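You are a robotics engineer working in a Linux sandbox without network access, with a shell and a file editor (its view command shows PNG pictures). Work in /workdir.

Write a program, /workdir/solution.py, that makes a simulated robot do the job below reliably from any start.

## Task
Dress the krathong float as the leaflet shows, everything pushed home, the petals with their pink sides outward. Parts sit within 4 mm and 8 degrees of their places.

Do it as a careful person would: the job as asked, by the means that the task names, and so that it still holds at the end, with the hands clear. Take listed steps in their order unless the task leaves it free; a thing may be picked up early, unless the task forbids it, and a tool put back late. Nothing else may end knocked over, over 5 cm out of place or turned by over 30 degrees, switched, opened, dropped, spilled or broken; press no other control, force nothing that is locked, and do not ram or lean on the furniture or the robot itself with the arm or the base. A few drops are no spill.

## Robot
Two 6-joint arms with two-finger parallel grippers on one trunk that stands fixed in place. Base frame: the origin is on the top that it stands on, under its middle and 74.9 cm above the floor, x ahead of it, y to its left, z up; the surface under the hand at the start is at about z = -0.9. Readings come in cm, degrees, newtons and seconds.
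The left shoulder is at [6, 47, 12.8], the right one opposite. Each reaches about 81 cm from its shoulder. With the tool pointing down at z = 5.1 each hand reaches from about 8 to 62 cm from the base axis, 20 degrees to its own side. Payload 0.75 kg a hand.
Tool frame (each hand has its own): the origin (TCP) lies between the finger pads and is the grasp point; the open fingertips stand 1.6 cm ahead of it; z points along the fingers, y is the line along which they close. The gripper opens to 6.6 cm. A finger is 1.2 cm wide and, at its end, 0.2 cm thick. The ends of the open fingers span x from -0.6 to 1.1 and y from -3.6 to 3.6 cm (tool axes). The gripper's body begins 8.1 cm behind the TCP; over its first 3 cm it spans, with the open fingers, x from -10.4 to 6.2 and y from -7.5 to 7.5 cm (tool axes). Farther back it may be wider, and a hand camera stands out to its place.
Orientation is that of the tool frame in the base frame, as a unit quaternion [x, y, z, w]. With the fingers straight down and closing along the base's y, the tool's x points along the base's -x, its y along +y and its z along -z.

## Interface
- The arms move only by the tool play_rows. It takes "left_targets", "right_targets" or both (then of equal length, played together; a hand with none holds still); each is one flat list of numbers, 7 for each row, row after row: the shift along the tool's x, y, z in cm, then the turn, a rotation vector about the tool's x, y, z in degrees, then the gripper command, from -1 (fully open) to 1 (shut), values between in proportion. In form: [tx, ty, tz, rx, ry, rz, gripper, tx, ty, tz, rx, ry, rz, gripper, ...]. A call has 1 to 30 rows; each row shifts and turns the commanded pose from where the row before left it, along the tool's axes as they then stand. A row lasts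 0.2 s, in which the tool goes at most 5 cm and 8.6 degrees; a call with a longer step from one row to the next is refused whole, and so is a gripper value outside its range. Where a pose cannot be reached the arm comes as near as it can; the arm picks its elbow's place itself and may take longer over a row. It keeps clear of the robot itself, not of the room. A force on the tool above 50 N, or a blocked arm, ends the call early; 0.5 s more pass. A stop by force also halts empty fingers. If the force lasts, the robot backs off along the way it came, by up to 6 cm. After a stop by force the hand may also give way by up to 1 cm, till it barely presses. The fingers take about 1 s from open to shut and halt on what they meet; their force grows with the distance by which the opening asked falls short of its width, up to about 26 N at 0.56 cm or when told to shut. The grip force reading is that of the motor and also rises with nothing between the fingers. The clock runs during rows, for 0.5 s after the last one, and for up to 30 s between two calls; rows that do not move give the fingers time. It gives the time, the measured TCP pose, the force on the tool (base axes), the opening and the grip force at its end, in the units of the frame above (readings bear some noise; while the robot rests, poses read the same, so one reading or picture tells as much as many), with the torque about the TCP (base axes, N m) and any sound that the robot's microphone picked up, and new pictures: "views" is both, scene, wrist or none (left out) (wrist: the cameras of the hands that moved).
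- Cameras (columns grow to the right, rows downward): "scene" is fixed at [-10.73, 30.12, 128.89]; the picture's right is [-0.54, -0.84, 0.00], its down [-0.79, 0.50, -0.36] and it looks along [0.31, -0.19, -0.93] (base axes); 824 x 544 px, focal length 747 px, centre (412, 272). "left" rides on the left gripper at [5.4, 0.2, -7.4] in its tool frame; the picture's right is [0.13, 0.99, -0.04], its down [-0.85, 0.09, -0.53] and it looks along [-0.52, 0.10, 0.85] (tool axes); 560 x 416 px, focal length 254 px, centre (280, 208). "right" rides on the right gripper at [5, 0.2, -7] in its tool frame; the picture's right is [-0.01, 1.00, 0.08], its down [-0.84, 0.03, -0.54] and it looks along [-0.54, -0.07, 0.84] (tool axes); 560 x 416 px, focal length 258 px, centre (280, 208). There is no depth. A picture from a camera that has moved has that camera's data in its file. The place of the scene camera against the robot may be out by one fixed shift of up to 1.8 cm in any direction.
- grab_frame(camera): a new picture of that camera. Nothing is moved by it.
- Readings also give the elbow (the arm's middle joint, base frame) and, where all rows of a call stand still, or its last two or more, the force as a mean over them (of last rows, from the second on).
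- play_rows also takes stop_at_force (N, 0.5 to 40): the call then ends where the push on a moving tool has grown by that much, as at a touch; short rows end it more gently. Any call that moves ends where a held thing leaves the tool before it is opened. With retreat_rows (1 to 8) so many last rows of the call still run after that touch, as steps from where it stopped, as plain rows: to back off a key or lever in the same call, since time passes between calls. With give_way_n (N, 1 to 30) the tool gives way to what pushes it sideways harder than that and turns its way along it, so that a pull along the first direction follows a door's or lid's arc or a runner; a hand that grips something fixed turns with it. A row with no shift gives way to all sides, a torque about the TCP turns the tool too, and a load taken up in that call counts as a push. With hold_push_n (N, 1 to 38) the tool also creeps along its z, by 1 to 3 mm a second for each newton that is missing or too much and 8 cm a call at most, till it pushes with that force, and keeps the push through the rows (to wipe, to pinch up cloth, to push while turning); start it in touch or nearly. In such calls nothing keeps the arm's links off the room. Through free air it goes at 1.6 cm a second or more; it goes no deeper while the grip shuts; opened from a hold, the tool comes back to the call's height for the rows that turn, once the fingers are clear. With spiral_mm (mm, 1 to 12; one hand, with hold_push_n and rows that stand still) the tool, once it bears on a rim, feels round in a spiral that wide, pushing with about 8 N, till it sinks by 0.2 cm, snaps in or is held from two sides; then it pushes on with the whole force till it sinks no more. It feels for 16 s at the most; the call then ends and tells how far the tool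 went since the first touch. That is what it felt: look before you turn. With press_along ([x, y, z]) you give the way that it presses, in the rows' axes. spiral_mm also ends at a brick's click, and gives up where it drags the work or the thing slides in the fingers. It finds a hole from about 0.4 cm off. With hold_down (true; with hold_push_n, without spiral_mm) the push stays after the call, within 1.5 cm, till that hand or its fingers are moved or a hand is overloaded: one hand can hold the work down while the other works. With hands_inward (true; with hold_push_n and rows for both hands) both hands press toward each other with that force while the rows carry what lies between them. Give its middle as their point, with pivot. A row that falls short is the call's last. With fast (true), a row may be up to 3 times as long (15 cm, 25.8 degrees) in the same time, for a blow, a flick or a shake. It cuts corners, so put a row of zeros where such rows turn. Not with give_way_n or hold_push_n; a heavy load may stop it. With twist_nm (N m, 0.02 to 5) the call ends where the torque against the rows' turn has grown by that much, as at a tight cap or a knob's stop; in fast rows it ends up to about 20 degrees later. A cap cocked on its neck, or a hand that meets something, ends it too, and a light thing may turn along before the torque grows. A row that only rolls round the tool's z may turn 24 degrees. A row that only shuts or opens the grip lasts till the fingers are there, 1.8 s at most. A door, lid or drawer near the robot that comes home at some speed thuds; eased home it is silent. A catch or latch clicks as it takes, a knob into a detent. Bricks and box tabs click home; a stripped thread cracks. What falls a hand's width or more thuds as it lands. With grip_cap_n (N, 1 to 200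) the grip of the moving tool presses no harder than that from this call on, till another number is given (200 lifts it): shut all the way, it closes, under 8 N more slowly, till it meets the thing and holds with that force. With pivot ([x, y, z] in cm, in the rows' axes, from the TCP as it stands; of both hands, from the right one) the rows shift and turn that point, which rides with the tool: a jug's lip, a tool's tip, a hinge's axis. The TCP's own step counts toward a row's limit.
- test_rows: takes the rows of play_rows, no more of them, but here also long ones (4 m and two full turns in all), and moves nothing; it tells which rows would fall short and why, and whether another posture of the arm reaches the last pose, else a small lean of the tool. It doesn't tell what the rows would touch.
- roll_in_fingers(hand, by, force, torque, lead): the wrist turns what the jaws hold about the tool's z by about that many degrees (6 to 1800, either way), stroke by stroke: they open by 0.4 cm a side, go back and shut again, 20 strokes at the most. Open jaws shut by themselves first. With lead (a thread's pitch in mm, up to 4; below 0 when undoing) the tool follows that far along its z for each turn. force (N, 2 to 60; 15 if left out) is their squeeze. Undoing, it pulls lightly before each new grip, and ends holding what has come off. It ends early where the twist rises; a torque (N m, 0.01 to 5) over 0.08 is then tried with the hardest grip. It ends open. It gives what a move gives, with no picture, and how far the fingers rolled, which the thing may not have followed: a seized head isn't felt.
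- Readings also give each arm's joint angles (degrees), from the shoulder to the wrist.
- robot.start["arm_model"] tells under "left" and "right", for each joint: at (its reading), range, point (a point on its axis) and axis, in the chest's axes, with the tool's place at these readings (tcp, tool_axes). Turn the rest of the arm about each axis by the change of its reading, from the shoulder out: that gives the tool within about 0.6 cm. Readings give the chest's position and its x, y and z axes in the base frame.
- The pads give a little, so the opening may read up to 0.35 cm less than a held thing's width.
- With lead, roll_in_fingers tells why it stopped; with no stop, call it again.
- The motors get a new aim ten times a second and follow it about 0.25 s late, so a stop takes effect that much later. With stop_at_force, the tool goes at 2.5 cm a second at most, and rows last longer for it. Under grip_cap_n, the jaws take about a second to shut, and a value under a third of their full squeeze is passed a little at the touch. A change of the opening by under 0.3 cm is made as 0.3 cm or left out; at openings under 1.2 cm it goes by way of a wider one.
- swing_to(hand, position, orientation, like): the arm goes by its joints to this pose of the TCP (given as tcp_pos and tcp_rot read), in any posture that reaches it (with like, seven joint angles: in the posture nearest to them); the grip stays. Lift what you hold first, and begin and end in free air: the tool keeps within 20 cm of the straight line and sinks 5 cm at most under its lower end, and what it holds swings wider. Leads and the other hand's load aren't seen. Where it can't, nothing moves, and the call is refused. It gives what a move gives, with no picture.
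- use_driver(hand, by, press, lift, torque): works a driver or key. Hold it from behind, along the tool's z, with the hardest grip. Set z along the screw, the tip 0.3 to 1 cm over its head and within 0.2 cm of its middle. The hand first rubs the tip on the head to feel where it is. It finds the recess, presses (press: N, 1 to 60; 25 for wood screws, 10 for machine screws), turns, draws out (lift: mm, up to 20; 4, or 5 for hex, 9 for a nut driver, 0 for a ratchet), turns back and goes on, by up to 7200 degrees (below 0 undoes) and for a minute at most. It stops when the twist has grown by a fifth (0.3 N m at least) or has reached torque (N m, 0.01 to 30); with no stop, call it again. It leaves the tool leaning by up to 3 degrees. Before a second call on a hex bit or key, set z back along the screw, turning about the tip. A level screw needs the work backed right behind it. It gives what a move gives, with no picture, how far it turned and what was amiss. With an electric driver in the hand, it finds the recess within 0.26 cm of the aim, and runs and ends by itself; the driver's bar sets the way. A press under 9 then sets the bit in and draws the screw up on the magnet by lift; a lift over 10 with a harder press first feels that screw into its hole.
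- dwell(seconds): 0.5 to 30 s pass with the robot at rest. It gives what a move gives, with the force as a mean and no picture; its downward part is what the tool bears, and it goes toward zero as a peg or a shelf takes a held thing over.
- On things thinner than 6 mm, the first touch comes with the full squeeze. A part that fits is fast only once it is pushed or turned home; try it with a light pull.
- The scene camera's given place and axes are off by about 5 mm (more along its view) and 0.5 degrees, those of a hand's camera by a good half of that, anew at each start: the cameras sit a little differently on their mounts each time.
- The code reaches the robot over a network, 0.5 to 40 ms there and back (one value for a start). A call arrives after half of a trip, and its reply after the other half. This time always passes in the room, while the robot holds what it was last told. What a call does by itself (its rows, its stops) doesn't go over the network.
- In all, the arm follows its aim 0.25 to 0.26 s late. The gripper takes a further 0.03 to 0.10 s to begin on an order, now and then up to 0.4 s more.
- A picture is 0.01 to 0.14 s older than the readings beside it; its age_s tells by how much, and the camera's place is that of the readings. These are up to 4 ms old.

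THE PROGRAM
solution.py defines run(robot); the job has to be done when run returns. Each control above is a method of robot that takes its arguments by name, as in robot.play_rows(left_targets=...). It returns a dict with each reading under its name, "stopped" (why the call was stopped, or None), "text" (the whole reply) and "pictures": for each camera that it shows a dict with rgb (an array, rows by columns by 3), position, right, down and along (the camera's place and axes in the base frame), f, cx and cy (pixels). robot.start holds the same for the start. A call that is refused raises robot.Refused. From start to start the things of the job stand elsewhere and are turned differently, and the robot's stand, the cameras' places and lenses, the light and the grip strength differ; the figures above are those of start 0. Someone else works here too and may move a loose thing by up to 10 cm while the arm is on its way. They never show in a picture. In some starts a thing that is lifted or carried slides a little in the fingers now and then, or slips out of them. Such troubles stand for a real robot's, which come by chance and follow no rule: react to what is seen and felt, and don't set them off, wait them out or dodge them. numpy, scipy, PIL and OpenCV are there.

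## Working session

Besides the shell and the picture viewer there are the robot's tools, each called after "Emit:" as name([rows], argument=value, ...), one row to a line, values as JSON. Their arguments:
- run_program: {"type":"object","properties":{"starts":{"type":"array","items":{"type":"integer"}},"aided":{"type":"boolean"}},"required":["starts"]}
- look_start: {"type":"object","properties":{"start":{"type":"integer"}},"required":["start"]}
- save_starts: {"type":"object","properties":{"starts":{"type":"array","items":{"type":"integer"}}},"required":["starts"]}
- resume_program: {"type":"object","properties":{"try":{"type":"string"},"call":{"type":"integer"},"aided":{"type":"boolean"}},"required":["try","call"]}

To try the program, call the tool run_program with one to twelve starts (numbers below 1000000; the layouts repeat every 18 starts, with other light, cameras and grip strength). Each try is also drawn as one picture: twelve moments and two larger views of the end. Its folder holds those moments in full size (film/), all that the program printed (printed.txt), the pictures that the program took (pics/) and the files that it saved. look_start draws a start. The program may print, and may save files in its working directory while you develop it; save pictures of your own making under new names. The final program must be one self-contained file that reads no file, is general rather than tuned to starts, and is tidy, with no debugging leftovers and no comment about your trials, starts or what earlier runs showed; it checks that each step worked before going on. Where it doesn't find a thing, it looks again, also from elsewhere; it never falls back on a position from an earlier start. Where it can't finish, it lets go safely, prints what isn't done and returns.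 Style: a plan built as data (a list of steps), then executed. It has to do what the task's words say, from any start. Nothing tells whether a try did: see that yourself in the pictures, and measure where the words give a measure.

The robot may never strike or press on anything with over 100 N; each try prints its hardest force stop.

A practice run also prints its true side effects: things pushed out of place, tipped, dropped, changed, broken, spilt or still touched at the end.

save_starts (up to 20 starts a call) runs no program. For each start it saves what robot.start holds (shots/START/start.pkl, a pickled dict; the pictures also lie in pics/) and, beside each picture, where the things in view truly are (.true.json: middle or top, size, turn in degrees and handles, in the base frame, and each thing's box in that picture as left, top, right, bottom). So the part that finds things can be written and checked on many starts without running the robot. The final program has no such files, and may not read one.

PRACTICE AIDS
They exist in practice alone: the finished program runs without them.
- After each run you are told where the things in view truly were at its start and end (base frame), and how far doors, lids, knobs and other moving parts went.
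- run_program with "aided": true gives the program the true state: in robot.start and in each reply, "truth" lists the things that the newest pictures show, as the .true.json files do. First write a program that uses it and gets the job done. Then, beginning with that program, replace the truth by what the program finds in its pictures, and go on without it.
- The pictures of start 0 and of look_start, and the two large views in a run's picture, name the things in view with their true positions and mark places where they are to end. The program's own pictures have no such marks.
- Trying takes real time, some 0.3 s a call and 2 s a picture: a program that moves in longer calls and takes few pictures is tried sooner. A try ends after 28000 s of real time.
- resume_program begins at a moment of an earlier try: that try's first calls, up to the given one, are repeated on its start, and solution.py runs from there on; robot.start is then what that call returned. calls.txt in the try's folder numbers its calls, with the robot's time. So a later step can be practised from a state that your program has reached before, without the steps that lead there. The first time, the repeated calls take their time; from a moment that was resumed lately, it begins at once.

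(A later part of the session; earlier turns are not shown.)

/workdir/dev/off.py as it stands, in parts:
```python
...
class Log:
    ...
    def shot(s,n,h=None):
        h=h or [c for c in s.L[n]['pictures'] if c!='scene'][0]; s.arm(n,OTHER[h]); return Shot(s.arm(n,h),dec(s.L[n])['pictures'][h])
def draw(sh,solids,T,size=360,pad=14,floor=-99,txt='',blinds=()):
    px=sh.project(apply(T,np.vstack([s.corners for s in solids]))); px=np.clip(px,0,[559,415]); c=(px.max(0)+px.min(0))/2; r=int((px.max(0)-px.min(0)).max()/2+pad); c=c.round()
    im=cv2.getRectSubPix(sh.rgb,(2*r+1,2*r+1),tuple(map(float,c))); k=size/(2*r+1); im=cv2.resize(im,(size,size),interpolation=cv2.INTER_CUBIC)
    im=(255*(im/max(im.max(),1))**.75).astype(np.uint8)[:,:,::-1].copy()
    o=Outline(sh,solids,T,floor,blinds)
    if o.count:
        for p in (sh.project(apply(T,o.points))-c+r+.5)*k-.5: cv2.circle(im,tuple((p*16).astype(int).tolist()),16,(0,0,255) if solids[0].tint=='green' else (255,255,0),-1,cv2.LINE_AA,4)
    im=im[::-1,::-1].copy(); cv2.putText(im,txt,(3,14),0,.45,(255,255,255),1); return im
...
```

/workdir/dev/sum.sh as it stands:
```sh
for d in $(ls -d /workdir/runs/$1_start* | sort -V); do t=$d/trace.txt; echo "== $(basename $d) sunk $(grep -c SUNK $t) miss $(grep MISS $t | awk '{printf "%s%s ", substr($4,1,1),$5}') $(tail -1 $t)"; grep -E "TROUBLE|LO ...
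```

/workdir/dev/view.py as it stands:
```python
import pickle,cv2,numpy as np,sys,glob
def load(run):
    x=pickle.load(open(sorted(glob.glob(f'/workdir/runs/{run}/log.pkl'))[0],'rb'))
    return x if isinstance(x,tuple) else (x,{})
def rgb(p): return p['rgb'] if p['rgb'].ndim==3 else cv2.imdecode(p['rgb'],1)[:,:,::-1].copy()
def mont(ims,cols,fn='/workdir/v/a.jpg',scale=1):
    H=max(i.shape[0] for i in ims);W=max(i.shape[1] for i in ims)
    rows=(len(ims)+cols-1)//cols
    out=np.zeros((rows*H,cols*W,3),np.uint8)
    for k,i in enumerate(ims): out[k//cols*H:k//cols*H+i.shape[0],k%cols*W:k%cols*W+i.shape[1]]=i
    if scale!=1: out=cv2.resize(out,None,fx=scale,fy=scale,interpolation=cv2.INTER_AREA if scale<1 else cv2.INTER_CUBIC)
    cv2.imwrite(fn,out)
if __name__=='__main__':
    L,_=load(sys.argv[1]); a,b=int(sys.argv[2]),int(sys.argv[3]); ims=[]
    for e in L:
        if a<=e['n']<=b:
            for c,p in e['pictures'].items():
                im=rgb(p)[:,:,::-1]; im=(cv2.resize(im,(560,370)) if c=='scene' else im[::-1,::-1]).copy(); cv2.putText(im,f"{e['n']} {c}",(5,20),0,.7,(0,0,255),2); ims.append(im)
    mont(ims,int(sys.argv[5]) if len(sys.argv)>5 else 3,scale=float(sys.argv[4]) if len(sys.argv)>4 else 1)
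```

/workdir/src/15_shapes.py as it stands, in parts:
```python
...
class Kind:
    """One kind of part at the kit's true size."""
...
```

Emit:
run_program(starts=[540,543,544,545,546,547,548,551,553,555,556,557])

```text
start 540: the program ran to its end; ended at 1881 s after 1316 calls; force stops 0; side effects: none; picture: runs/018_start540/film.png
truly, at the start (base frame, cm): banana trunk float middle [35.9, 0.9, 1.1], turned -88.0 degrees; marigold middle [26.1, -19.3, 2.4], turned -30.0 degrees; marigold middle [26.8, -26.7, 2.4], turned -40.0 degrees; marigold middle [27.4, -34.2, 2.4], turned 15.0 degrees; marigold middle [33.4, -22.2, 2.4], turned -160.0 degrees; marigold middle [34.1, -30.1, 2.4], turned -44.0 degrees; folded leaf petal middle [18.6, 32.6, 4.8], turned -80.0 degrees; folded leaf petal middle [20.6, 21.8, 4.8], turned -80.0 degrees; folded leaf petal middle [26.1, 33.9, 4.8], turned -80.0 degrees; folded leaf petal middle [28.0, 23.1, 4.8], turned -80.0 degrees; folded leaf petal middle [33.5, 35.3, 4.8], turned -80.0 degrees; folded leaf petal middle [35.5, 24.5, 4.8], turned -80.0 degrees; folded leaf petal middle [41.0, 36.6, 4.8], turned -80.0 degrees; folded leaf petal middle [42.9, 25.8, 4.8], turned -80.0 degrees; yellow candle middle [41.2, -25.5, 4.9], turned -156.0 degrees; incense stick middle [48.0, -17.0, 8.1], turned -85.0 degrees
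truly, at the end (base frame, cm): banana trunk float middle [35.7, 1.1, 1.1], turned -87.0 degrees; marigold middle [31.7, -2.1, 3.7], turned -68.0 degrees; marigold middle [31.3, 3.9, 3.7], turned -81.0 degrees; marigold middle [37.6, -3.7, 3.7], turned -1.0 degrees; marigold middle [40.8, 1.4, 3.7], turned -105.0 degrees; marigold middle [37.0, 6.2, 3.7], turned -56.0 degrees; folded leaf petal middle [29.6, 6.6, 6.2], turned -132.0 degrees; folded leaf petal middle [35.2, 10.1, 6.2], turned -177.0 degrees; folded leaf petal middle [41.2, 7.3, 6.2], turned 139.0 degrees; folded leaf petal middle [30.2, -5.0, 6.2], turned -41.0 degrees; folded leaf petal middle [26.8, 0.6, 6.2], turned -87.0 degrees; folded leaf petal middle [44.6, 1.6, 6.2], turned 93.0 degrees; folded leaf petal middle [36.2, -7.8, 6.2], turned 3.0 degrees; folded leaf petal middle [41.8, -4.4, 6.2], turned 48.0 degrees; yellow candle middle [35.7, 1.1, 6.3], turned -127.0 degrees; incense stick middle [34.4, -1.2, 9.5], turned -61.0 degrees
The krathong is dressed.

start 543: the program ran to its end; ended at 1588 s after 1068 calls; force stops 0; side effects: none; picture: runs/018_start543/film.png
truly, at the start (base frame, cm): banana trunk float middle [38.6, -3.0, 1.0], turned -74.0 degrees; marigold middle [27.9, -23.8, 2.2], turned 112.0 degrees; marigold middle [28.5, -31.0, 2.2], turned 39.0 degrees; marigold middle [29.2, -38.2, 2.2], turned 9.0 degrees; marigold middle [34.9, -26.5, 2.2], turned 85.0 degrees; marigold middle [35.6, -34.2, 2.2], turned 71.0 degrees; folded leaf petal middle [20.7, 32.0, 4.5], turned -89.0 degrees; folded leaf petal middle [20.9, 21.5, 4.5], turned -89.0 degrees; folded leaf petal middle [28.0, 32.1, 4.5], turned -89.0 degrees; folded leaf petal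 middle [28.2, 21.6, 4.5], turned -89.0 degrees; folded leaf petal middle [35.3, 32.3, 4.5], turned -89.0 degrees; folded leaf petal middle [35.5, 21.7, 4.5], turned -89.0 degrees; folded leaf petal middle [42.6, 32.4, 4.5], turned -89.0 degrees; folded leaf petal middle [42.7, 21.8, 4.5], turned -89.0 degrees; yellow candle middle [42.4, -29.7, 4.7], turned -80.0 degrees; incense stick middle [48.9, -21.3, 7.7], turned -85.0 degrees
truly, at the end (base frame, cm): banana trunk float middle [38.6, -3.1, 1.0], turned -74.0 degrees; marigold middle [33.9, -1.4, 3.5], turned 165.0 degrees; marigold middle [35.5, -7.1, 3.5], turned 119.0 degrees; marigold middle [41.4, -7.3, 3.5], turned 39.0 degrees; marigold middle [38.7, 1.9, 3.5], turned 145.0 degrees; marigold middle [43.3, -1.7, 3.5], turned 144.0 degrees; folded leaf petal middle [42.4, 4.0, 5.8], turned 151.0 degrees; folded leaf petal middle [34.7, -10.2, 5.8], turned -29.0 degrees; folded leaf petal middle [30.4, -5.4, 5.8], turned -74.0 degrees; folded leaf petal middle [45.7, -6.9, 5.8], turned 61.0 degrees; folded leaf petal middle [46.8, -0.8, 5.8], turned 105.0 degrees; folded leaf petal middle [40.9, -11.3, 5.8], turned 16.0 degrees; folded leaf petal middle [36.3, 5.1, 5.8], turned -164.0 degrees; folded leaf petal middle [31.5, 0.8, 5.8], turned -119.0 degrees; yellow candle middle [38.6, -3.1, 6.0], turned -29.0 degrees; incense stick middle [37.9, -5.5, 9.1], turned -68.0 degrees
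The krathong is dressed.

start 544: the program ran to its end; ended at 1620 s after 1101 calls; force stops 0; side effects: none; picture: runs/018_start544/film.png
truly, at the start (base frame, cm): banana trunk float middle [38.8, -3.1, 1.2], turned -86.0 degrees; marigold middle [28.0, -24.7, 2.4], turned -99.0 degrees; marigold middle [28.6, -31.9, 2.4], turned 160.0 degrees; marigold middle [35.0, -27.5, 2.4], turned -160.0 degrees; marigold middle [35.7, -35.1, 2.4], turned 58.0 degrees; folded leaf petal middle [23.0, 32.0, 4.7], turned -86.0 degrees; folded leaf petal middle [23.7, 21.5, 4.7], turned -86.0 degrees; folded leaf petal middle [30.3, 32.4, 4.7], turned -86.0 degrees; folded leaf petal middle [30.9, 21.9, 4.7], turned -86.0 degrees; folded leaf petal middle [37.5, 32.9, 4.7], turned -86.0 degrees; folded leaf petal middle [38.2, 22.4, 4.7], turned -86.0 degrees; folded leaf petal middle [44.8, 33.4, 4.7], turned -86.0 degrees; folded leaf petal middle [45.5, 22.9, 4.7], turned -86.0 degrees; yellow candle middle [42.5, -30.6, 4.9], turned -174.0 degrees; incense stick middle [48.7, -22.2, 7.9], turned -85.0 degrees; incense stick middle [49.8, -30.1, 7.9], turned -85.0 degrees
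truly, at the end (base frame, cm): banana trunk float middle [38.8, -3.1, 1.2], turned -86.0 degrees; marigold middle [40.0, 1.7, 3.7], turned -50.0 degrees; marigold middle [40.7, -7.7, 3.7], turned -147.0 degrees; marigold middle [43.8, -2.7, 3.7], turned -19.0 degrees; marigold middle [34.6, -0.5, 3.7], turned -117.0 degrees; marigold middle [35.0, -6.3, 3.7], turned 47.0 degrees; folded leaf petal middle [38.2, 5.5, 6.1], turned -176.0 degrees; folded leaf petal middle [32.8, 2.1, 6.0], turned -131.0 degrees; folded leaf petal middle [44.0, 2.9, 6.1], turned 139.0 degrees; folded leaf petal middle [47.4, -2.5, 6.1], turned 94.0 degrees; folded leaf petal middle [33.6, -9.1, 6.1], turned -41.0 degrees; folded leaf petal middle [30.2, -3.7, 6.1], turned -86.0 degrees; folded leaf petal middle [39.4, -11.8, 6.1], turned 3.0 degrees; folded leaf petal middle [44.9, -8.3, 6.0], turned 49.0 degrees; yellow candle middle [38.8, -3.1, 6.2], turned -121.0 degrees; incense stick middle [38.1, -4.9, 9.3], turned -61.0 degrees
The krathong is dressed.

start 545: the program ran to its end; ended at 1607 s after 1084 calls; force stops 0; side effects: none; picture: runs/018_start545/film.png
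truly, at the start (base frame, cm): banana trunk float middle [34.9, -4.7, 1.6], turned -96.0 degrees; marigold middle [21.2, -21.8, 2.8], turned -171.0 degrees; marigold middle [20.8, -29.1, 2.8], turned -25.0 degrees; marigold middle [20.5, -36.4, 2.8], turned -81.0 degrees; marigold middle [27.8, -25.5, 2.8], turned -95.0 degrees; marigold middle [27.4, -33.3, 2.8], turned -99.0 degrees; folded leaf petal middle [21.4, 34.6, 5.1], turned -94.0 degrees; folded leaf petal middle [28.8, 34.1, 5.1], turned -94.0 degrees; folded leaf petal middle [28.1, 23.5, 5.1], turned -94.0 degrees; folded leaf petal middle [36.2, 33.7, 5.1], turned -94.0 degrees; folded leaf petal middle [35.5, 23.0, 5.1], turned -94.0 degrees; folded leaf petal middle [43.5, 33.2, 5.1], turned -94.0 degrees; folded leaf petal middle [42.8, 22.5, 5.1], turned -94.0 degrees; yellow candle middle [34.9, -29.8, 5.3], turned 103.0 degrees; incense stick middle [42.4, -22.2, 8.4], turned -93.0 degrees; incense stick middle [42.4, -30.3, 8.4], turned -93.0 degrees
truly, at the end (base frame, cm): banana trunk float middle [35.2, -4.5, 1.6], turned -96.0 degrees; marigold middle [31.4, -1.2, 4.1], turned 124.0 degrees; marigold middle [40.2, -5.0, 4.1], turned -14.0 degrees; marigold middle [36.2, -9.4, 4.1], turned -125.0 degrees; marigold middle [37.2, 0.1, 4.1], turned -48.0 degrees; marigold middle [30.8, -7.1, 4.1], turned -18.0 degrees; folded leaf petal middle [30.1, 1.7, 6.5], turned -141.0 degrees; folded leaf petal middle [36.0, 4.2, 6.5], turned 174.0 degrees; folded leaf petal middle [41.4, 0.6, 6.5], turned 130.0 degrees; folded leaf petal middle [43.8, -5.4, 6.5], turned 84.0 degrees; folded leaf petal middle [26.5, -3.6, 6.5], turned -96.0 degrees; folded leaf petal middle [28.9, -9.6, 6.5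], turned -51.0 degrees; folded leaf petal middle [34.3, -13.1, 6.5], turned -8.0 degrees; folded leaf petal middle [40.2, -10.7, 6.5], turned 40.0 degrees; yellow candle middle [35.2, -4.5, 6.7], turned 128.0 degrees; incense stick middle [34.1, -6.5, 9.8], turned -73.0 degrees
The krathong is dressed.

start 546: the program ran to its end; ended at 1582 s after 1105 calls; force stops 0; side effects: none; picture: runs/018_start546/film.png
truly, at the start (base frame, cm): banana trunk float middle [39.2, -3.1, 1.6], turned -88.0 degrees; marigold middle [28.7, -27.2, 2.9], turned -121.0 degrees; marigold middle [30.0, -34.5, 2.9], turned 77.0 degrees; marigold middle [31.3, -41.7, 2.9], turned -32.0 degrees; marigold middle [36.1, -29.4, 2.9], turned -33.0 degrees; marigold middle [37.5, -37.1, 2.9], turned 38.0 degrees; folded leaf petal middle [20.0, 31.6, 5.3], turned -85.0 degrees; folded leaf petal middle [21.1, 20.9, 5.3], turned -85.0 degrees; folded leaf petal middle [27.5, 32.3, 5.3], turned -85.0 degrees; folded leaf petal middle [28.5, 21.5, 5.3], turned -85.0 degrees; folded leaf petal middle [34.9, 33.0, 5.3], turned -85.0 degrees; folded leaf petal middle [35.9, 22.2, 5.3], turned -85.0 degrees; folded leaf petal middle [43.4, 22.9, 5.3], turned -85.0 degrees; incense stick middle [49.8, -22.8, 8.6], turned -80.0 degrees; incense stick middle [51.1, -30.6, 8.6], turned -80.0 degrees; incense stick middle [52.8, -38.5, 8.6], turned -80.0 degrees
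truly, at the end (base frame, cm): banana trunk float middle [39.3, -2.7, 1.6], turned -89.0 degrees; marigold middle [40.7, 2.2, 4.3], turned -68.0 degrees; marigold middle [41.0, -7.5, 4.3], turned 137.0 degrees; marigold middle [35.2, -5.8, 4.3], turned 51.0 degrees; marigold middle [35.1, 0.3, 4.3], turned 20.0 degrees; marigold middle [44.4, -2.6, 4.3], turned 115.0 degrees; folded leaf petal middle [44.9, 3.3, 6.6], turned 136.0 degrees; folded leaf petal middle [33.7, -8.6, 6.6], turned -44.0 degrees; folded leaf petal middle [48.1, -2.4, 6.6], turned 90.0 degrees; folded leaf petal middle [39.5, -11.4, 6.6], turned -1.0 degrees; folded leaf petal middle [33.4, 3.0, 6.6], turned -134.0 degrees; folded leaf petal middle [45.2, -8.3, 6.6], turned 46.0 degrees; folded leaf petal middle [39.0, 6.1, 6.6], turned -179.0 degrees; folded leaf petal middle [30.5, -2.9, 6.6], turned -88.0 degrees; yellow candle middle [39.3, -2.7, 6.8], turned -60.0 degrees; incense stick middle [38.4, -4.4, 9.9], turned -62.0 degrees
The krathong is dressed.

start 547: the program ran to its end; ended at 1670 s after 1145 calls; force stops 0; side effects: none; picture: runs/018_start547/film.png
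truly, at the start (base frame, cm): banana trunk float middle [36.4, -2.1, 1.6], turned -90.0 degrees; marigold middle [24.2, -22.3, 2.8], turned 28.0 degrees; marigold middle [24.5, -29.6, 2.8], turned -129.0 degrees; marigold middle [24.8, -36.8, 2.8], turned 86.0 degrees; marigold middle [31.1, -25.4, 2.8], turned -118.0 degrees; marigold middle [31.5, -33.1, 2.8], turned -150.0 degrees; folded leaf petal middle [20.2, 36.0, 5.2], turned -97.0 degrees; folded leaf petal middle [19.0, 25.4, 5.2], turned -97.0 degrees; folded leaf petal middle [27.5, 35.2, 5.2], turned -97.0 degrees; folded leaf petal middle [26.3, 24.6, 5.2], turned -97.0 degrees; folded leaf petal middle [34.9, 34.3, 5.2], turned -97.0 degrees; folded leaf petal middle [33.6, 23.7, 5.2], turned -97.0 degrees; folded leaf petal middle [42.2, 33.5, 5.2], turned -96.0 degrees; folded leaf petal middle [41.0, 22.9, 5.2], turned -97.0 degrees; yellow candle middle [38.6, -28.9, 5.3], turned 81.0 degrees; incense stick middle [45.6, -21.0, 8.5], turned -87.0 degrees
truly, at the end (base frame, cm): banana trunk float middle [36.4, -2.1, 1.6], turned -89.0 degrees; marigold middle [37.8, 2.7, 4.2], turned -9.0 degrees; marigold middle [32.4, -5.1, 4.2], turned -165.0 degrees; marigold middle [41.4, -2.0, 4.2], turned 53.0 degrees; marigold middle [38.1, -6.9, 4.2], turned -68.0 degrees; marigold middle [32.2, 0.8, 4.2], turned -93.0 degrees; folded leaf petal middle [41.9, 3.7, 6.5], turned 136.0 degrees; folded leaf petal middle [45.2, -1.9, 6.5], turned 91.0 degrees; folded leaf petal middle [27.7, -2.3, 6.5], turned -88.0 degrees; folded leaf petal middle [30.6, 3.4, 6.5], turned -134.0 degrees; folded leaf petal middle [42.2, -7.7, 6.5], turned 46.0 degrees; folded leaf petal middle [30.8, -7.9, 6.5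], turned -44.0 degrees; folded leaf petal middle [36.6, -10.9, 6.5], turned 1.0 degrees; folded leaf petal middle [36.2, 6.6, 6.5], turned -179.0 degrees; yellow candle middle [36.4, -2.1, 6.7], turned 107.0 degrees; incense stick middle [35.6, -3.8, 9.8], turned -62.0 degrees
The krathong is dressed.

start 548: the program ran to its end; ended at 1746 s after 1223 calls; force stops 0; side effects: none; picture: runs/018_start548/film.png
truly, at the start (base frame, cm): banana trunk float middle [38.8, -2.1, 1.8], turned -90.0 degrees; marigold middle [29.9, -25.3, 2.9], turned 177.0 degrees; marigold middle [31.4, -32.1, 2.9], turned 151.0 degrees; marigold middle [32.9, -38.9, 2.9], turned -46.0 degrees; marigold middle [36.9, -27.0, 2.9], turned -119.0 degrees; marigold middle [38.5, -34.3, 2.9], turned -56.0 degrees; folded leaf petal middle [18.5, 28.3, 5.2], turned -76.0 degrees; folded leaf petal middle [21.0, 18.4, 5.2], turned -76.0 degrees; folded leaf petal middle [25.4, 30.0, 5.2], turned -76.0 degrees; folded leaf petal middle [27.9, 20.1, 5.2], turned -76.0 degrees; folded leaf petal middle [32.3, 31.7, 5.2], turned -76.0 degrees; folded leaf petal middle [34.8, 21.8, 5.2], turned -76.0 degrees; folded leaf petal middle [39.2, 33.4, 5.2], turned -76.0 degrees; folded leaf petal middle [41.6, 23.4, 5.2], turned -76.0 degrees; yellow candle middle [44.6, -29.2, 5.4], turned 165.0 degrees; incense stick middle [49.5, -20.2, 8.3], turned -78.0 degrees
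truly, at the end (base frame, cm): banana trunk float middle [38.7, -2.2, 1.8], turned -91.0 degrees; marigold middle [34.8, 0.7, 4.2], turned 130.0 degrees; marigold middle [34.7, -5.0, 4.2], turned 132.0 degrees; marigold middle [40.1, -6.9, 4.2], turned -57.0 degrees; marigold middle [43.5, -2.3, 4.2], turned -58.0 degrees; marigold middle [40.2, 2.4, 4.2], turned -64.0 degrees; folded leaf petal middle [33.3, 3.4, 6.5], turned -136.0 degrees; folded leaf petal middle [33.0, -7.6, 6.5], turned -46.0 degrees; folded leaf petal middle [30.4, -2.1, 6.5], turned -91.0 degrees; folded leaf petal middle [46.9, -2.3, 6.5], turned 89.0 degrees; folded leaf petal middle [38.8, 6.1, 6.5], turned 179.0 degrees; folded leaf petal middle [44.3, 3.2, 6.5], turned 134.0 degrees; folded leaf petal middle [38.6, -10.5, 6.5], turned -1.0 degrees; folded leaf petal middle [44.1, -7.9, 6.5], turned 44.0 degrees; yellow candle middle [38.7, -2.2, 6.7], turned -147.0 degrees; incense stick middle [37.3, -4.3, 9.6], turned -63.0 degrees
The krathong is dressed.

start 551: the program ran to its end; ended at 1913 s after 1248 calls; force stops 0; side effects: none; picture: runs/018_start551/film.png
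truly, at the start (base frame, cm): banana trunk float middle [35.4, -6.6, 1.1], turned -97.0 degrees; marigold middle [22.8, -24.0, 2.4], turned 67.0 degrees; marigold middle [22.2, -31.3, 2.4], turned -26.0 degrees; marigold middle [29.3, -27.9, 2.4], turned -177.0 degrees; marigold middle [28.6, -35.7, 2.4], turned -140.0 degrees; folded leaf petal middle [24.9, 29.9, 4.7], turned -91.0 degrees; folded leaf petal middle [24.7, 19.2, 4.7], turned -91.0 degrees; folded leaf petal middle [32.3, 29.8, 4.7], turned -91.0 degrees; folded leaf petal middle [32.1, 19.1, 4.7], turned -91.0 degrees; folded leaf petal middle [39.7, 29.7, 4.7], turned -91.0 degrees; folded leaf petal middle [39.5, 19.0, 4.7], turned -91.0 degrees; folded leaf petal middle [47.1, 29.6, 4.7], turned -91.0 degrees; folded leaf petal middle [46.9, 18.9, 4.7], turned -91.0 degrees; yellow candle middle [36.2, -32.4, 4.9], turned 169.0 degrees; incense stick middle [44.2, -25.2, 8.0], turned -95.0 degrees; incense stick middle [43.7, -33.1, 8.0], turned -95.0 degrees
truly, at the end (base frame, cm): banana trunk float middle [39.9, 1.9, 1.1], turned -96.0 degrees; marigold middle [41.9, 6.5, 3.7], turned 148.0 degrees; marigold middle [36.1, 5.2, 3.7], turned -72.0 degrees; marigold middle [44.9, 1.4, 3.7], turned -132.0 degrees; marigold middle [35.5, -0.7, 3.7], turned -116.0 degrees; marigold middle [41.0, -3.1, 3.7], turned -75.0 degrees; folded leaf petal middle [33.7, -3.2, 6.1], turned -51.0 degrees; folded leaf petal middle [34.8, 8.1, 6.1], turned -142.0 degrees; folded leaf petal middle [40.8, 10.7, 6.1], turned 175.0 degrees; folded leaf petal middle [46.2, 7.0, 6.1], turned 129.0 degrees; folded leaf petal middle [48.7, 1.0, 6.1], turned 84.0 degrees; folded leaf petal middle [45.1, -4.4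, 6.1], turned 41.0 degrees; folded leaf petal middle [39.1, -6.8, 6.1], turned -6.0 degrees; folded leaf petal middle [31.2, 2.7, 6.1], turned -95.0 degrees; yellow candle middle [39.9, 1.9, 6.2], turned -152.0 degrees; incense stick middle [38.5, -0.1, 9.4], turned -64.0 degrees
The krathong is dressed.

start 553: the program ran to its end; ended at 1694 s after 1151 calls; force stops 0; side effects: none; picture: runs/018_start553/film.png
truly, at the start (base frame, cm): banana trunk float middle [39.8, -2.3, 1.3], turned -88.0 degrees; marigold middle [28.2, -23.3, 2.5], turned -176.0 degrees; marigold middle [28.7, -30.3, 2.5], turned 28.0 degrees; marigold middle [29.2, -37.3, 2.5], turned -177.0 degrees; marigold middle [34.9, -26.1, 2.5], turned 103.0 degrees; marigold middle [35.5, -33.5, 2.5], turned 131.0 degrees; folded leaf petal middle [21.7, 33.2, 4.7], turned -89.0 degrees; folded leaf petal middle [22.0, 22.9, 4.7], turned -89.0 degrees; folded leaf petal middle [28.8, 33.3, 4.7], turned -89.0 degrees; folded leaf petal middle [29.1, 23.1, 4.7], turned -89.0 degrees; folded leaf petal middle [35.9, 33.5, 4.7], turned -89.0 degrees; folded leaf petal middle [36.2, 23.2, 4.7], turned -89.0 degrees; folded leaf petal middle [43.0, 33.7, 4.7], turned -88.0 degrees; folded leaf petal middle [43.3, 23.4, 4.7], turned -89.0 degrees; yellow candle middle [42.2, -29.3, 4.9], turned -155.0 degrees; incense stick middle [48.7, -21.3, 7.9], turned -86.0 degrees
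truly, at the end (base frame, cm): banana trunk float middle [40.0, -2.4, 1.3], turned -88.0 degrees; marigold middle [36.2, -5.5, 3.8], turned 158.0 degrees; marigold middle [41.3, 2.2, 3.8], turned 9.0 degrees; marigold middle [44.8, -2.2, 3.8], turned -169.0 degrees; marigold middle [36.0, 0.2, 3.8], turned 147.0 degrees; marigold middle [41.7, -7.0, 3.8], turned 123.0 degrees; folded leaf petal middle [45.3, 3.3, 6.1], turned 137.0 degrees; folded leaf petal middle [45.7, -7.7, 6.1], turned 47.0 degrees; folded leaf petal middle [34.3, 2.8, 6.1], turned -133.0 degrees; folded leaf petal middle [34.8, -8.1, 6.1], turned -43.0 degrees; folded leaf petal middle [48.4, -2.1, 6.1], turned 92.0 degrees; folded leaf petal middle [40.4, -10.8, 6.1], turned 2.0 degrees; folded leaf petal middle [39.7, 5.9, 6.1], turned -178.0 degrees; folded leaf petal middle [31.6, -2.8, 6.1], turned -88.0 degrees; yellow candle middle [40.0, -2.5, 6.2], turned -102.0 degrees; incense stick middle [39.2, -4.6, 9.2], turned -59.0 degrees
The krathong is dressed.

start 555: the program ran to its end; ended at 2267 s after 1527 calls; force stops 0; side effects: none; picture: runs/018_start555/film.png
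truly, at the start (base frame, cm): banana trunk float middle [39.9, -7.0, 1.1], turned -89.0 degrees; marigold middle [28.4, -27.0, 2.2], turned 102.0 degrees; marigold middle [29.3, -33.9, 2.2], turned 142.0 degrees; marigold middle [30.1, -40.8, 2.2], turned 110.0 degrees; marigold middle [35.3, -29.4, 2.2], turned -148.0 degrees; marigold middle [36.2, -36.8, 2.2], turned 158.0 degrees; folded leaf petal middle [19.2, 28.2, 4.5], turned -86.0 degrees; folded leaf petal middle [19.8, 17.9, 4.5], turned -86.0 degrees; folded leaf petal middle [26.2, 28.6, 4.5], turned -86.0 degrees; folded leaf petal middle [26.9, 18.4, 4.5], turned -86.0 degrees; folded leaf petal middle [33.3, 29.1, 4.5], turned -86.0 degrees; folded leaf petal middle [33.9, 18.9, 4.5], turned -86.0 degrees; folded leaf petal middle [40.3, 29.5, 4.5], turned -86.0 degrees; folded leaf petal middle [41.0, 19.3, 4.5], turned -86.0 degrees; yellow candle middle [42.7, -32.3, 4.7], turned -176.0 degrees; incense stick middle [48.8, -23.8, 7.6], turned -83.0 degrees
truly, at the end (base frame, cm): banana trunk float middle [37.9, -2.1, 1.1], turned -89.0 degrees; marigold middle [34.0, -5.0, 3.5], turned 34.0 degrees; marigold middle [39.5, -6.7, 3.5], turned 123.0 degrees; marigold middle [39.3, 2.4, 3.5], turned 111.0 degrees; marigold middle [42.7, -2.1, 3.5], turned -80.0 degrees; marigold middle [33.9, 0.7, 3.5], turned 116.0 degrees; folded leaf petal middle [37.7, 6.2, 5.8], turned -179.0 degrees; folded leaf petal middle [32.5, -7.7, 5.8], turned -44.0 degrees; folded leaf petal middle [29.6, -2.3, 5.8], turned -88.0 degrees; folded leaf petal middle [32.4, 3.3, 5.8], turned -134.0 degrees; folded leaf petal middle [43.3, 3.4, 5.8], turned 136.0 degrees; folded leaf petal middle [46.2, -2.0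, 5.8], turned 91.0 degrees; folded leaf petal middle [38.1, -10.4, 5.8], turned -1.0 degrees; folded leaf petal middle [43.4, -7.5, 5.8], turned 45.0 degrees; yellow candle middle [37.9, -2.1, 6.0], turned -144.0 degrees; incense stick middle [36.8, -4.1, 8.9], turned -59.0 degrees
The krathong is dressed.

start 556: the program ran to its end; ended at 1905 s after 1305 calls; force stops 0; side effects: none; picture: runs/018_start556/film.png
truly, at the start (base frame, cm): banana trunk float middle [40.6, -1.5, 1.9], turned -98.0 degrees; marigold middle [24.8, -18.8, 3.2], turned -109.0 degrees; marigold middle [24.2, -26.1, 3.2], turned 22.0 degrees; marigold middle [23.6, -33.4, 3.2], turned -153.0 degrees; marigold middle [31.3, -22.8, 3.2], turned -82.0 degrees; marigold middle [30.7, -30.6, 3.2], turned 134.0 degrees; folded leaf petal middle [27.5, 36.3, 5.5], turned -94.0 degrees; folded leaf petal middle [26.7, 25.6, 5.5], turned -94.0 degrees; folded leaf petal middle [34.9, 35.8, 5.5], turned -94.0 degrees; folded leaf petal middle [34.1, 25.1, 5.5], turned -94.0 degrees; folded leaf petal middle [42.3, 35.3, 5.5], turned -94.0 degrees; folded leaf petal middle [41.5, 24.6, 5.5], turned -94.0 degrees; folded leaf petal middle [49.7, 34.8, 5.5], turned -94.0 degrees; folded leaf petal middle [48.9, 24.0, 5.5], turned -94.0 degrees; yellow candle middle [38.3, -27.3, 5.7], turned 106.0 degrees; incense stick middle [46.1, -20.1, 8.8], turned -95.0 degrees
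truly, at the end (base frame, cm): banana trunk float middle [40.6, -1.9, 1.9], turned -97.0 degrees; marigold middle [42.8, 2.8, 4.5], turned -34.0 degrees; marigold middle [36.2, -4.4, 4.5], turned -17.0 degrees; marigold middle [45.6, -2.4, 4.5], turned 147.0 degrees; marigold middle [41.6, -6.8, 4.5], turned -34.0 degrees; marigold middle [36.9, 1.6, 4.5], turned 175.0 degrees; folded leaf petal middle [34.3, -6.9, 6.9], turned -52.0 degrees; folded leaf petal middle [35.6, 4.5, 6.9], turned -142.0 degrees; folded leaf petal middle [45.6, -8.2, 6.9], turned 39.0 degrees; folded leaf petal middle [41.6, 6.8, 6.9], turned 174.0 degrees; folded leaf petal middle [31.9, -0.9, 6.9], turned -97.0 degrees; folded leaf petal middle [46.9, 3.2, 6.9], turned 129.0 degrees; folded leaf petal middle [39.6, -10.6, 6.9], turned -6.0 degrees; folded leaf petal middle [49.3, -2.8, 6.9], turned 83.0 degrees; yellow candle middle [40.6, -1.9, 7.1], turned 150.0 degrees; incense stick middle [39.2, -3.7, 10.2], turned -64.0 degrees
The krathong is dressed.

start 557: the program ran to its end; ended at 1647 s after 1108 calls; force stops 0; side effects: none; picture: runs/018_start557/film.png
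truly, at the start (base frame, cm): banana trunk float middle [36.5, 2.1, 1.5], turned -95.0 degrees; marigold middle [20.1, -17.8, 2.7], turned 40.0 degrees; marigold middle [19.9, -24.9, 2.7], turned -58.0 degrees; marigold middle [19.6, -32.0, 2.7], turned -49.0 degrees; marigold middle [26.6, -21.4, 2.7], turned 66.0 degrees; marigold middle [26.4, -28.9, 2.7], turned 16.0 degrees; folded leaf petal middle [26.3, 38.5, 5.0], turned -98.0 degrees; folded leaf petal middle [24.7, 28.2, 5.0], turned -98.0 degrees; folded leaf petal middle [33.4, 37.4, 5.0], turned -98.0 degrees; folded leaf petal middle [31.9, 27.1, 5.0], turned -98.0 degrees; folded leaf petal middle [40.5, 36.4, 5.0], turned -98.0 degrees; folded leaf petal middle [39.0, 26.1, 5.0], turned -98.0 degrees; folded leaf petal middle [47.6, 35.3, 5.0], turned -98.0 degrees; folded leaf petal middle [46.0, 25.0, 5.0], turned -99.0 degrees; yellow candle middle [33.6, -25.4, 5.1], turned -73.0 degrees; incense stick middle [41.0, -18.3, 8.2], turned -92.0 degrees
truly, at the end (base frame, cm): banana trunk float middle [35.4, 2.3, 1.5], turned -95.0 degrees; marigold middle [31.2, -0.2, 4.0], turned -25.0 degrees; marigold middle [36.5, -2.5, 4.0], turned -105.0 degrees; marigold middle [37.4, 6.8, 4.0], turned -102.0 degrees; marigold middle [40.3, 1.8, 4.0], turned 107.0 degrees; marigold middle [31.7, 5.5, 4.0], turned -29.0 degrees; folded leaf petal middle [43.9, 1.5, 6.3], turned 85.0 degrees; folded leaf petal middle [30.5, 8.3, 6.3], turned -140.0 degrees; folded leaf petal middle [41.4, 7.3, 6.3], turned 130.0 degrees; folded leaf petal middle [36.2, 10.8, 6.3], turned 174.0 degrees; folded leaf petal middle [34.6, -6.2, 6.3], turned -5.0 degrees; folded leaf petal middle [29.4, -2.7, 6.3], turned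 -49.0 degrees; folded leaf petal middle [27.0, 3.1, 6.3], turned -95.0 degrees; folded leaf petal middle [40.4, -3.7, 6.3], turned 39.0 degrees; yellow candle middle [35.4, 2.3, 6.5], turned -54.0 degrees; incense stick middle [33.9, 0.3, 9.5], turned -74.0 degrees
The krathong is dressed.
```

```bash
cd /workdir; bash dev/sum.sh 018; cat dev/ends.py; python dev/ends.py 018; python dev/s3.py 018
```

```text
== 018_start540 sunk 19 miss m12 p5 p2 p2 p2  1316 1880 END 2812.27 90.02
691 1053 TROUBLE the right hand can't go there
== 018_start543 sunk 19 miss  1068 1588 END 2225.35 62.87
== 018_start544 sunk 19 miss  1101 1619 END 2630.44 66.31
== 018_start545 sunk 19 miss p7 i16  1084 1607 END 2489.12 68.54
== 018_start546 sunk 19 miss  1105 1581 END 2544.86 64.01
== 018_start547 sunk 19 miss  1145 1670 END 2514.9 68.95
== 018_start548 sunk 19 miss p4 i14  1223 1746 END 2606.6 65.04
== 018_start551 sunk 19 miss p7 p1  1248 1913 END 2868.97 92.78
74 199 TROUBLE the float has been moved
474 871 TROUBLE the left hand can't reach its goal
== 018_start553 sunk 20 miss i14  1151 1693 END 2607.27 65.03
== 018_start555 sunk 19 miss m12 p5 p3 p3 p3 p3 p3 p3 i14 i14 i14 i15  1527 2266 END 3575.88 110.5
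71 204 TROUBLE the float has been moved
== 018_start556 sunk 20 miss m11 p1 i15 i16 i16  1305 1905 END 2886.27 92.37
109 301 TROUBLE the marigold is not where it was
== 018_start557 sunk 18 miss i16 i16  1108 1647 END 2574.35 66.46
"""last two pictures of each try of a batch"""
import sys,glob,cv2,os; sys.path.insert(0,'/workdir/dev')
from view import mont
ims=[]
for d in sorted(glob.glob(f'/workdir/runs/{sys.argv[1]}_start*')):
    fs=sorted(glob.glob(d+'/pics/*.png'),key=lambda f:int(os.path.basename(f).split('_')[0]))[-2:]
    for f in fs:
        im=cv2.imread(f)[::-1,::-1][140:410,165:395].copy(); cv2.putText(im,d.split('start')[-1],(3,14),0,.5,(0,0,255),2); ims.append(im)
mont(ims,6)
marigold 0 60 min [-9.5 -9.2 -8.9 -8.  -7.2] last [-8.7 -8.4 -7.7 -6.8 -5.9] |rx| [1.5 3.6 5.8]
    018/543 267 None [-1.6 -1.1 -1.2] [-9.5 -6.8 -6.2 -7.9 -7.1 -8.5]
petal 0 52 min [-9.2 -9.  -8.  -6.7 -5.9] last [-7.5 -7.3 -6.9 -5.8 -4.9] |rx| [0.9 2.  2.6]
petal 1 69 min [-9.4 -8.6 -7.8 -6.9 -5.7] last [-7.6 -7.2 -6.9 -6.1 -5. ] |rx| [4.6 8.2 9.2]
    018/547 858 None [ 5.3  3.6 -3.1] [-8.3 -9.4 -7.5 -6.7 -7.4 -7.6]
candle 0 12 min [-8.  -8.  -7.8 -7.  -6.6] last [-7.5 -7.5 -7.3 -6.4 -5.7] |rx| [0.4 0.7 1.2]
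incense 0 36 min [-8.8 -8.7 -7.8 -6.3 -5.7] last [-7.  -6.9 -6.6 -5.9 -4.8] |rx| [0.2 0.8 0.9]
```

View /workdir/v/a.jpg

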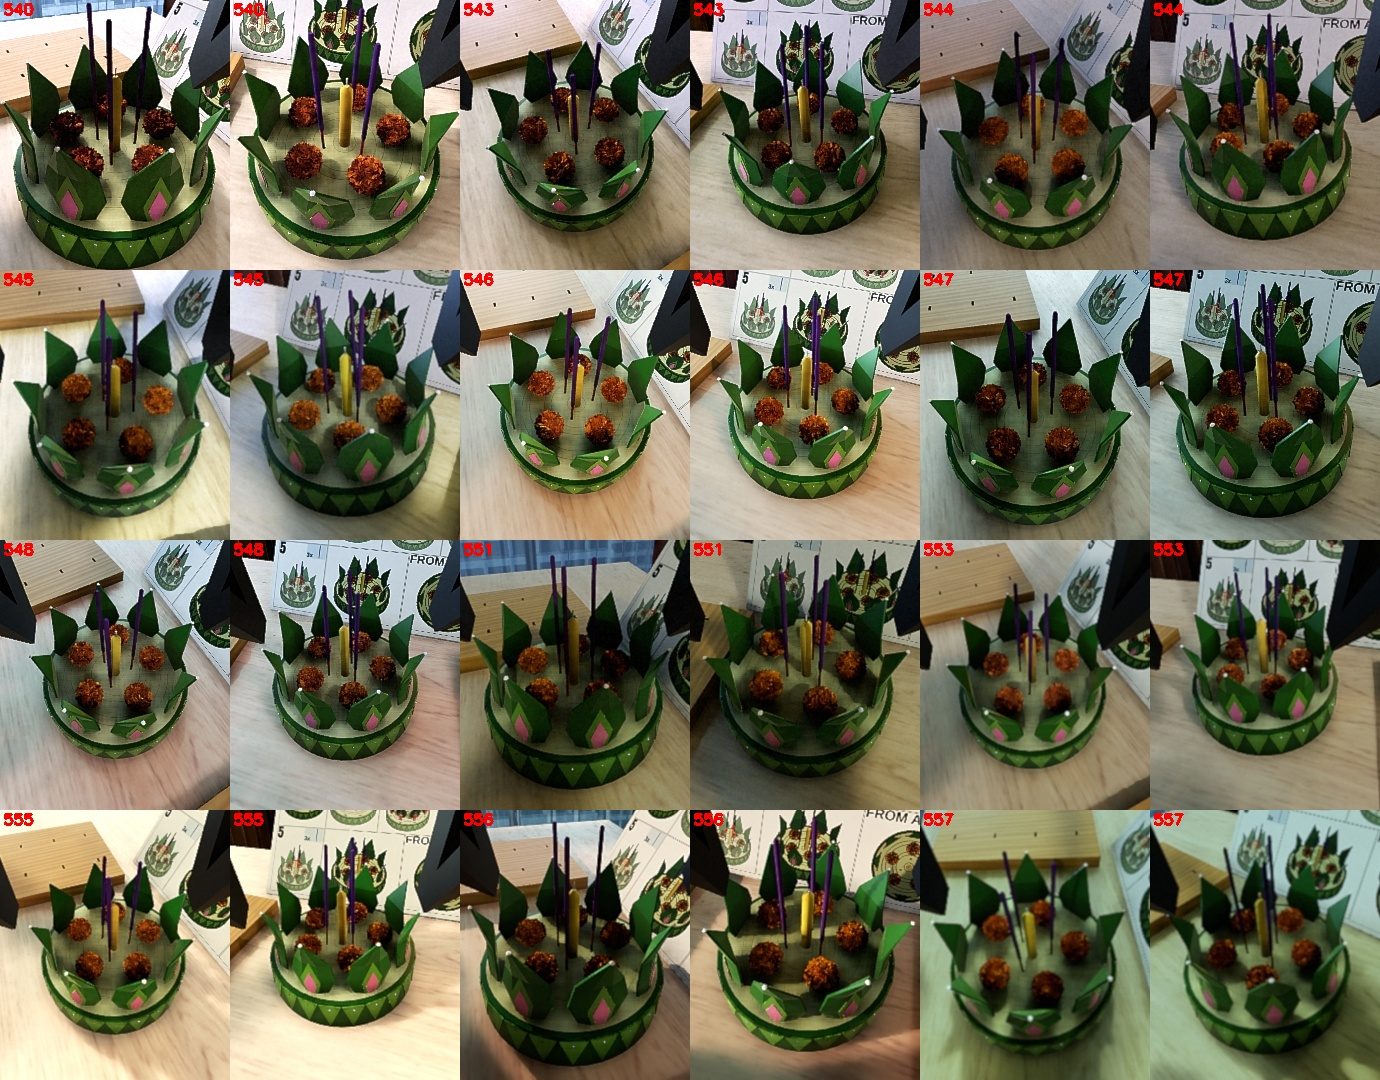

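```bash
cd /workdir && grep -v creep runs/018_start540/trace.txt | grep -B14 -A4 TROUBLE | cut -c1-160; grep -B8 TROUBLE runs/018_start540/trace.txt | cut -c1-120; echo; grep -v creep runs/018_start551/trace.txt | grep -B5 "TROUBLE the left" | cut -c1-160; grep "stage petal" runs/018_start551/trace.txt; echo; grep -E "rack|TROUBLE|^109 " runs/018_start556/trace.txt | cut -c1-160
```

```text
647 994 shift [0. 0.]
653 998 MISS petal 5 0 0.08
664 1011 gauge petal [2.75 0.05 4.25] [0.01 0.04 0.02] [-0.48  0.11 -0.12] [0.52 0.7 ] 0.76 1
668 1019 hover [-0.02 -0.06 -0.01] [0.52 0.7 ] 0.76
668 1019 register [ 5  0 14 16  8] [-0.26  0.84  0.26 -0.04 -0.08 -0.3 ] 0.36
668 1019 shift [0. 0.]
677 1026 entered [ 0.09 -0.09  0.04] [  1.07   0.61 198.  ]
681 1029 SUNK petal 5 1 1.91
683 1031 STEP release
686 1035 register [ 0 14 16  8] [ 0.16 -0.08  0.03 -0.01  0.    0.07] 0.14
686 1035 part petal 5 [ 0.04 -0.02  0.26] [ 2.99  0.51 -0.75] [0.55 0.32]
686 1035 STEP pick
691 1053 register [ 0 14 16] [ 0.37 -0.05  0.03 -0.01  0.01  0.12] 0.11
691 1053 part petal 5 [ 0.39 -0.11  0.02] [-0.65 -0.87 -8.62] [0.45 0.28]
691 1053 TROUBLE the right hand can't go there
691 1053 STEP wake
693 1054 STEP inspect_float
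699 1069 locate [35.38  0.85  3.09] 0.0 10.97 0.61
699 1069 seated candle 0 False [-0.06  0.01 -0.2 ] 4.3 0.18
682 1030 creep 0.55 [-0.01  0.05 -0.01] [0.5 0.8 6.3] 0.76
683 1031 creep 0.25 [-0.    0.01  0.01] [ 1.7 -3.   2.6] 0.76
683 1031 STEP release
686 1035 register [ 0 14 16  8] [ 0.16 -0.08  0.03 -0.01  0.    0.07] 0.14
686 1035 part petal 5 [ 0.04 -0.02  0.26] [ 2.99  0.51 -0.75] [0.55 0.32]
686 1035 STEP pick
691 1053 register [ 0 14 16] [ 0.37 -0.05  0.03 -0.01  0.01  0.12] 0.11
691 1053 part petal 5 [ 0.39 -0.11  0.02] [-0.65 -0.87 -8.62] [0.45 0.28]
691 1053 TROUBLE the right hand can't go there

432 826 hover [-0.02 -0.02 -0.  ] [0.47 0.61] 0.76
432 826 register [ 7 14  2] [-0.95  0.09 -0.29  0.1   0.    0.04] 0.38
432 826 shift [0. 0.]
461 853 MISS petal 7 0 -0.03
474 871 gauge petal [ 3.41 -0.56  3.52] [-0.09 -0.4  -0.01] [ 5.78 -1.53 -2.74] [0.33 0.57] 0.76 1
474 871 TROUBLE the left hand can't reach its goal
177 476 stage petal 24.03 [('l', None, 7, 5.2, 45), ('l', None, 5, 5.3, 35), ('l', None, 6, 7.8, 28), ('l', None, 1, 5.3, 35), ('l', None, 2, 5.3, 35), ('l', None, 3, 5.3, 35), ('l', None, 4, 7.8, 21), ('r', 6, 8, 7.8, 28), ('l', None, 6, 7.8, 28)]
482 894 stage petal 25.16 [('l', None, 5, 4.9, 43), ('r', 5, 7, 7.8, 21), ('l', None, 5, 5.3, 35), ('l', None, 6, 7.8, 28), ('r', 6, 8, 7.8, 28), ('l', None, 1, 5.3, 35), ('l', None, 2, 5.3, 35), ('l', None, 3, 5.3, 35), ('l', None, 4, 7.8, 21), ('l', None, 6, 7.8, 28)]

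60 161 rack [37.52 30.17  1.42] [25.06 30.95] 668.66
60 161 rack [ 34.59 -25.87   1.42] [26.3  30.17] 676.97
109 301 part marigold None [ 0.22 -0.15 -0.08] [0.06 0.2  0.  ] [0.26]
109 301 TROUBLE the marigold is not where it was
109 301 STEP wake
136 377 rack [37.36 30.08  1.4 ] [24.74 30.96] 660.19
136 377 rack [ 34.34 -25.8    1.4 ] [26.59 30.62] 699.84
```

```bash
cd /workdir && grep -v creep runs/018_start555/trace.txt | grep -B5 -A28 "MISS petal 3 0" | cut -c1-150
```

```text
(no output)
```

```bash
cd /workdir && grep -v creep runs/018_start555/trace.txt | grep -B9 -A30 -m1 "MISS petal 3" | cut -c1-150; awk '$1>=432 && $1<=470' runs/018_start551/trace.txt | cut -c1-100; cat > dev/kk.py <<'EOF'
"""python dev/kk.py RUNDIR:n,n ..."""
exec(open('/workdir/dev/off.py').read())
N=dict(orange='marigold',green='petal',yellow='candle',purple='incense'); ims=[]
for spec in sys.argv[1:]:
    name,ns=spec.split(':'); lg=Log(name); ns=list(map(int,ns.split(',')))
    for t,shots,tint,T,floor in lg.ex['kept']:
        if any(n in ns for n,h in shots):
          for n,h in shots: ims.append(draw(lg.shot(n,h),Kind(N[tint],lg.L[n]['state']['s']).solids,T,size=400,pad=30,floor=floor,txt=f'{name[-3:]} {n} {t} {h}'))
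mont(ims,4)
EOF
python dev/kk.py 018_start540:691 018_start556:109 018_start551:432,474
```

```text
949 1512 STEP gauge
953 1520 gauge petal [ 0.03 -1.32  7.36] [-0.21  0.11  0.1 ] [-0.36 -1.56  0.55] [0.53 0.7 ] 0.78 1
953 1520 STEP insert
957 1532 hover [-0.13 -0.27 -0.02] [0.47 0.7 ] 0.6
962 1544 gauge petal [ 0.16 -1.83  7.67] [ 0.13 -0.51  0.31] [4.26 0.92 2.19] [0.56 0.73] 0.6 1
966 1556 hover [-0.12 -0.09 -0.02] [0.35 0.73] 0.6
966 1556 register [14  0 15 16] [ 0.18  0.19 -0.05  0.01 -0.    0.03] 0.15
966 1556 shift [0. 0.]
974 1562 entered [1.2  0.19 0.11] [ 11.99   0.4  122.  ]
974 1562 MISS petal 3 1 0.7
986 1580 gauge petal [ 0.14 -2.79  7.38] [ 0.04 -0.92 -0.28] [8.62 0.31 0.19] [0.48 0.74] 0.57 2.5
992 1593 hover [-0.02 -0.1  -0.02] [0.42 0.74] 0.57
992 1593 register [14  3  0 15 16] [ 0.06  0.1   0.12 -0.   -0.   -0.04] 0.16
992 1593 shift [0. 0.]
1001 1600 entered [0.62 0.5  0.03] [ 11.25   0.4  123.  ]
1006 1604 MISS petal 3 2 2.71
1023 1625 gauge petal [ 0.11 -3.15  7.17] [-0.01 -0.32 -0.2 ] [ 3.23  0.88 -0.84] [0.51 0.74] 0.57 1
1029 1639 hover [-0.02 -0.1  -0.03] [0.42 0.74] 0.57
1029 1639 register [14  3  0 16] [ 0.06 -0.28 -0.23  0.02 -0.   -0.04] 0.14
1029 1639 shift [0. 0.]
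1054 1661 MISS petal 3 3 0.16
1067 1680 gauge petal [ 0.11 -3.08  7.26] [0.   0.13 0.11] [-1.98 -0.19  0.62] [0.5  0.73] 0.57 1
1073 1694 hover [-0.02 -0.09 -0.04] [0.43 0.73] 0.57
1073 1694 register [14  3  0 16] [-0.36  0.36 -0.26  0.01 -0.01 -0.1 ] 0.17
1073 1694 shift [0.1 0. ]
1088 1706 MISS petal 3 4 0.33
1101 1717 hover [0.49 0.69 0.14] [0.24 0.73] 0.57
1107 1731 gauge petal [ 0.15 -1.86  7.88] [0.05 1.26 0.64] [-12.33  -0.26   1.53] [0.57 0.73] 0.54 1
1112 1743 hover [ 0.02  0.   -0.  ] [0.57 0.73] 0.54
1112 1743 register [14  3  0 15 16] [ 0.15 -0.3  -0.02  0.02  0.    0.32] 0.15
1112 1743 shift [-0.15  0.  ]
1121 1750 entered [0.7  0.74 0.19] [  7.3    0.31 118.  ]
1121 1750 MISS petal 3 6 0.93
1133 1768 gauge petal [ 0.14 -1.92  7.88] [-0.02 -0.06 -0.01] [ 0.98  0.11 -1.02] [0.54 0.73] 0.54 1
1138 1780 hover [0.01 0.   0.  ] [0.54 0.73] 0.54
1138 1780 register [14  3  0 15 16] [ 0.18  0.19 -0.06 -0.    0.01 -0.21] 0.09
1138 1780 shift [0.15 0.  ]
1153 1793 entered [-1.37  0.04  0.16] [ 10.57   0.35 114.  ]
1153 1793 MISS petal 3 7 0.88
1165 1810 gauge petal [ 0.06 -1.8   7.9 ] [-0.08  0.12  0.02] [-0.6  -1.41 -1.35] [0.57 0.74] 0.54 1
432 826 hover [-0.02 -0.02 -0.  ] [0.47 0.61] 0.76
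432 826 register [ 7 14  2] [-0.95  0.09 -0.29  0.1   0.    0.04] 0.38
432 826 shift [0. 0.]
433 827 creep -0.62 [ 0.06 -0.05  2.15] [ 1.  -3.8  3.5] 0.76
434 828 creep -0.6 [ 0.04 -0.05  1.68] [ 1.4 -3.2  3.6] 0.76
435 829 creep -0.44 [0.   0.04 1.15] [-0.3 -1.8  3.8] 0.76
436 830 creep -0.4 [-0.01  0.05  0.82] [ 0.7 -3.1  3.5] 0.76
437 830 creep -0.47 [0.06 0.23 0.05] [-5.8 14.5  1.2] 0.76
440 834 creep -0.49 [0.11 0.04 1.67] [ 2.  -4.7  3.1] 0.76
441 835 creep -0.44 [0.04 0.07 1.18] [-2.1 10.7 -0.1] 0.76
442 836 creep -0.41 [-0.01  0.17  0.62] [-3.2 10.5  1.2] 0.76
443 836 creep -0.27 [-0.13  0.07  0.27] [-4.2 12.3  0.5] 0.76
446 840 creep -0.55 [-0.04  0.07  1.76] [-3.9 10.5 -1.1] 0.76
447 841 creep -0.47 [-0.02  0.05  1.78] [-1.6  2.3  0.3] 0.76
448 842 creep -0.48 [ 0.04 -0.19  1.82] [ 0.4 -2.2  3. ] 0.76
449 842 creep -0.49 [ 0.02 -0.08  1.28] [ 0.7 -5.4  2.4] 0.76
450 843 creep -0.46 [ 0.01 -0.03  0.78] [ 1.7 -5.   5.2] 0.76
451 844 creep -0.43 [ 0.05 -0.01  0.65] [ 0.5 -3.   3.9] 0.76
452 844 creep -0.3 [-0.04  0.16 -0.05] [-7.  15.8 -0.3] 0.76
455 848 creep -0.63 [ 0.09 -0.17  1.84] [ 0.6 -3.   5. ] 0.76
456 849 creep -0.5 [ 0.07 -0.06  1.35] [ 2.2 -3.   4. ] 0.76
457 850 creep -0.5 [-0.07 -0.01  0.8 ] [ 1.1 -4.5  3.3] 0.76
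458 851 creep -0.45 [-0.09 -0.03  0.43] [ 0.7 -4.   2.9] 0.76
459 851 creep -0.35 [-0.05 -0.08  0.06] [ 0.8 -3.4  5.4] 0.76
460 852 creep -0.35 [ 0.08 -0.14  0.04] [ 1.8 -6.9  7.8] 0.76
461 853 creep -0.35 [ 0.12 -0.15  0.03] [  3.  -12.2  11.9] 0.76
461 853 MISS petal 7 0 -0.03
462 853 creep 0.63 [ 0.03  0.11 -0.01] [ 0.2 -1.8  6.9] 0.76
463 854 creep 0.29 [ 0.02  0.19 -0.02] [-0.8  3.2  6.7] 0.76
464 855 creep 0.28 [-0.    0.13 -0.05] [-1.8  4.6  4.7] 0.76
465 856 creep 0.15 [ 0.01  0.04 -0.  ] [-1.5  6.7  2.3] 0.76
466 856 creep 0.65 [-0.16  0.1  -0.06] [ 2.8 -4.8 -0.2] 0.76
467 857 creep 0.65 [-0.23  0.23  0.1 ] [-3.6  9.8 -3.1] 0.76
468 858 creep 0.65 [-0.2   0.07  0.45] [-3.5  7.5 -2.6] 0.76
469 858 creep 0.65 [-0.1  -0.    0.79] [-2.2  7.2 -3.7] 0.76
```

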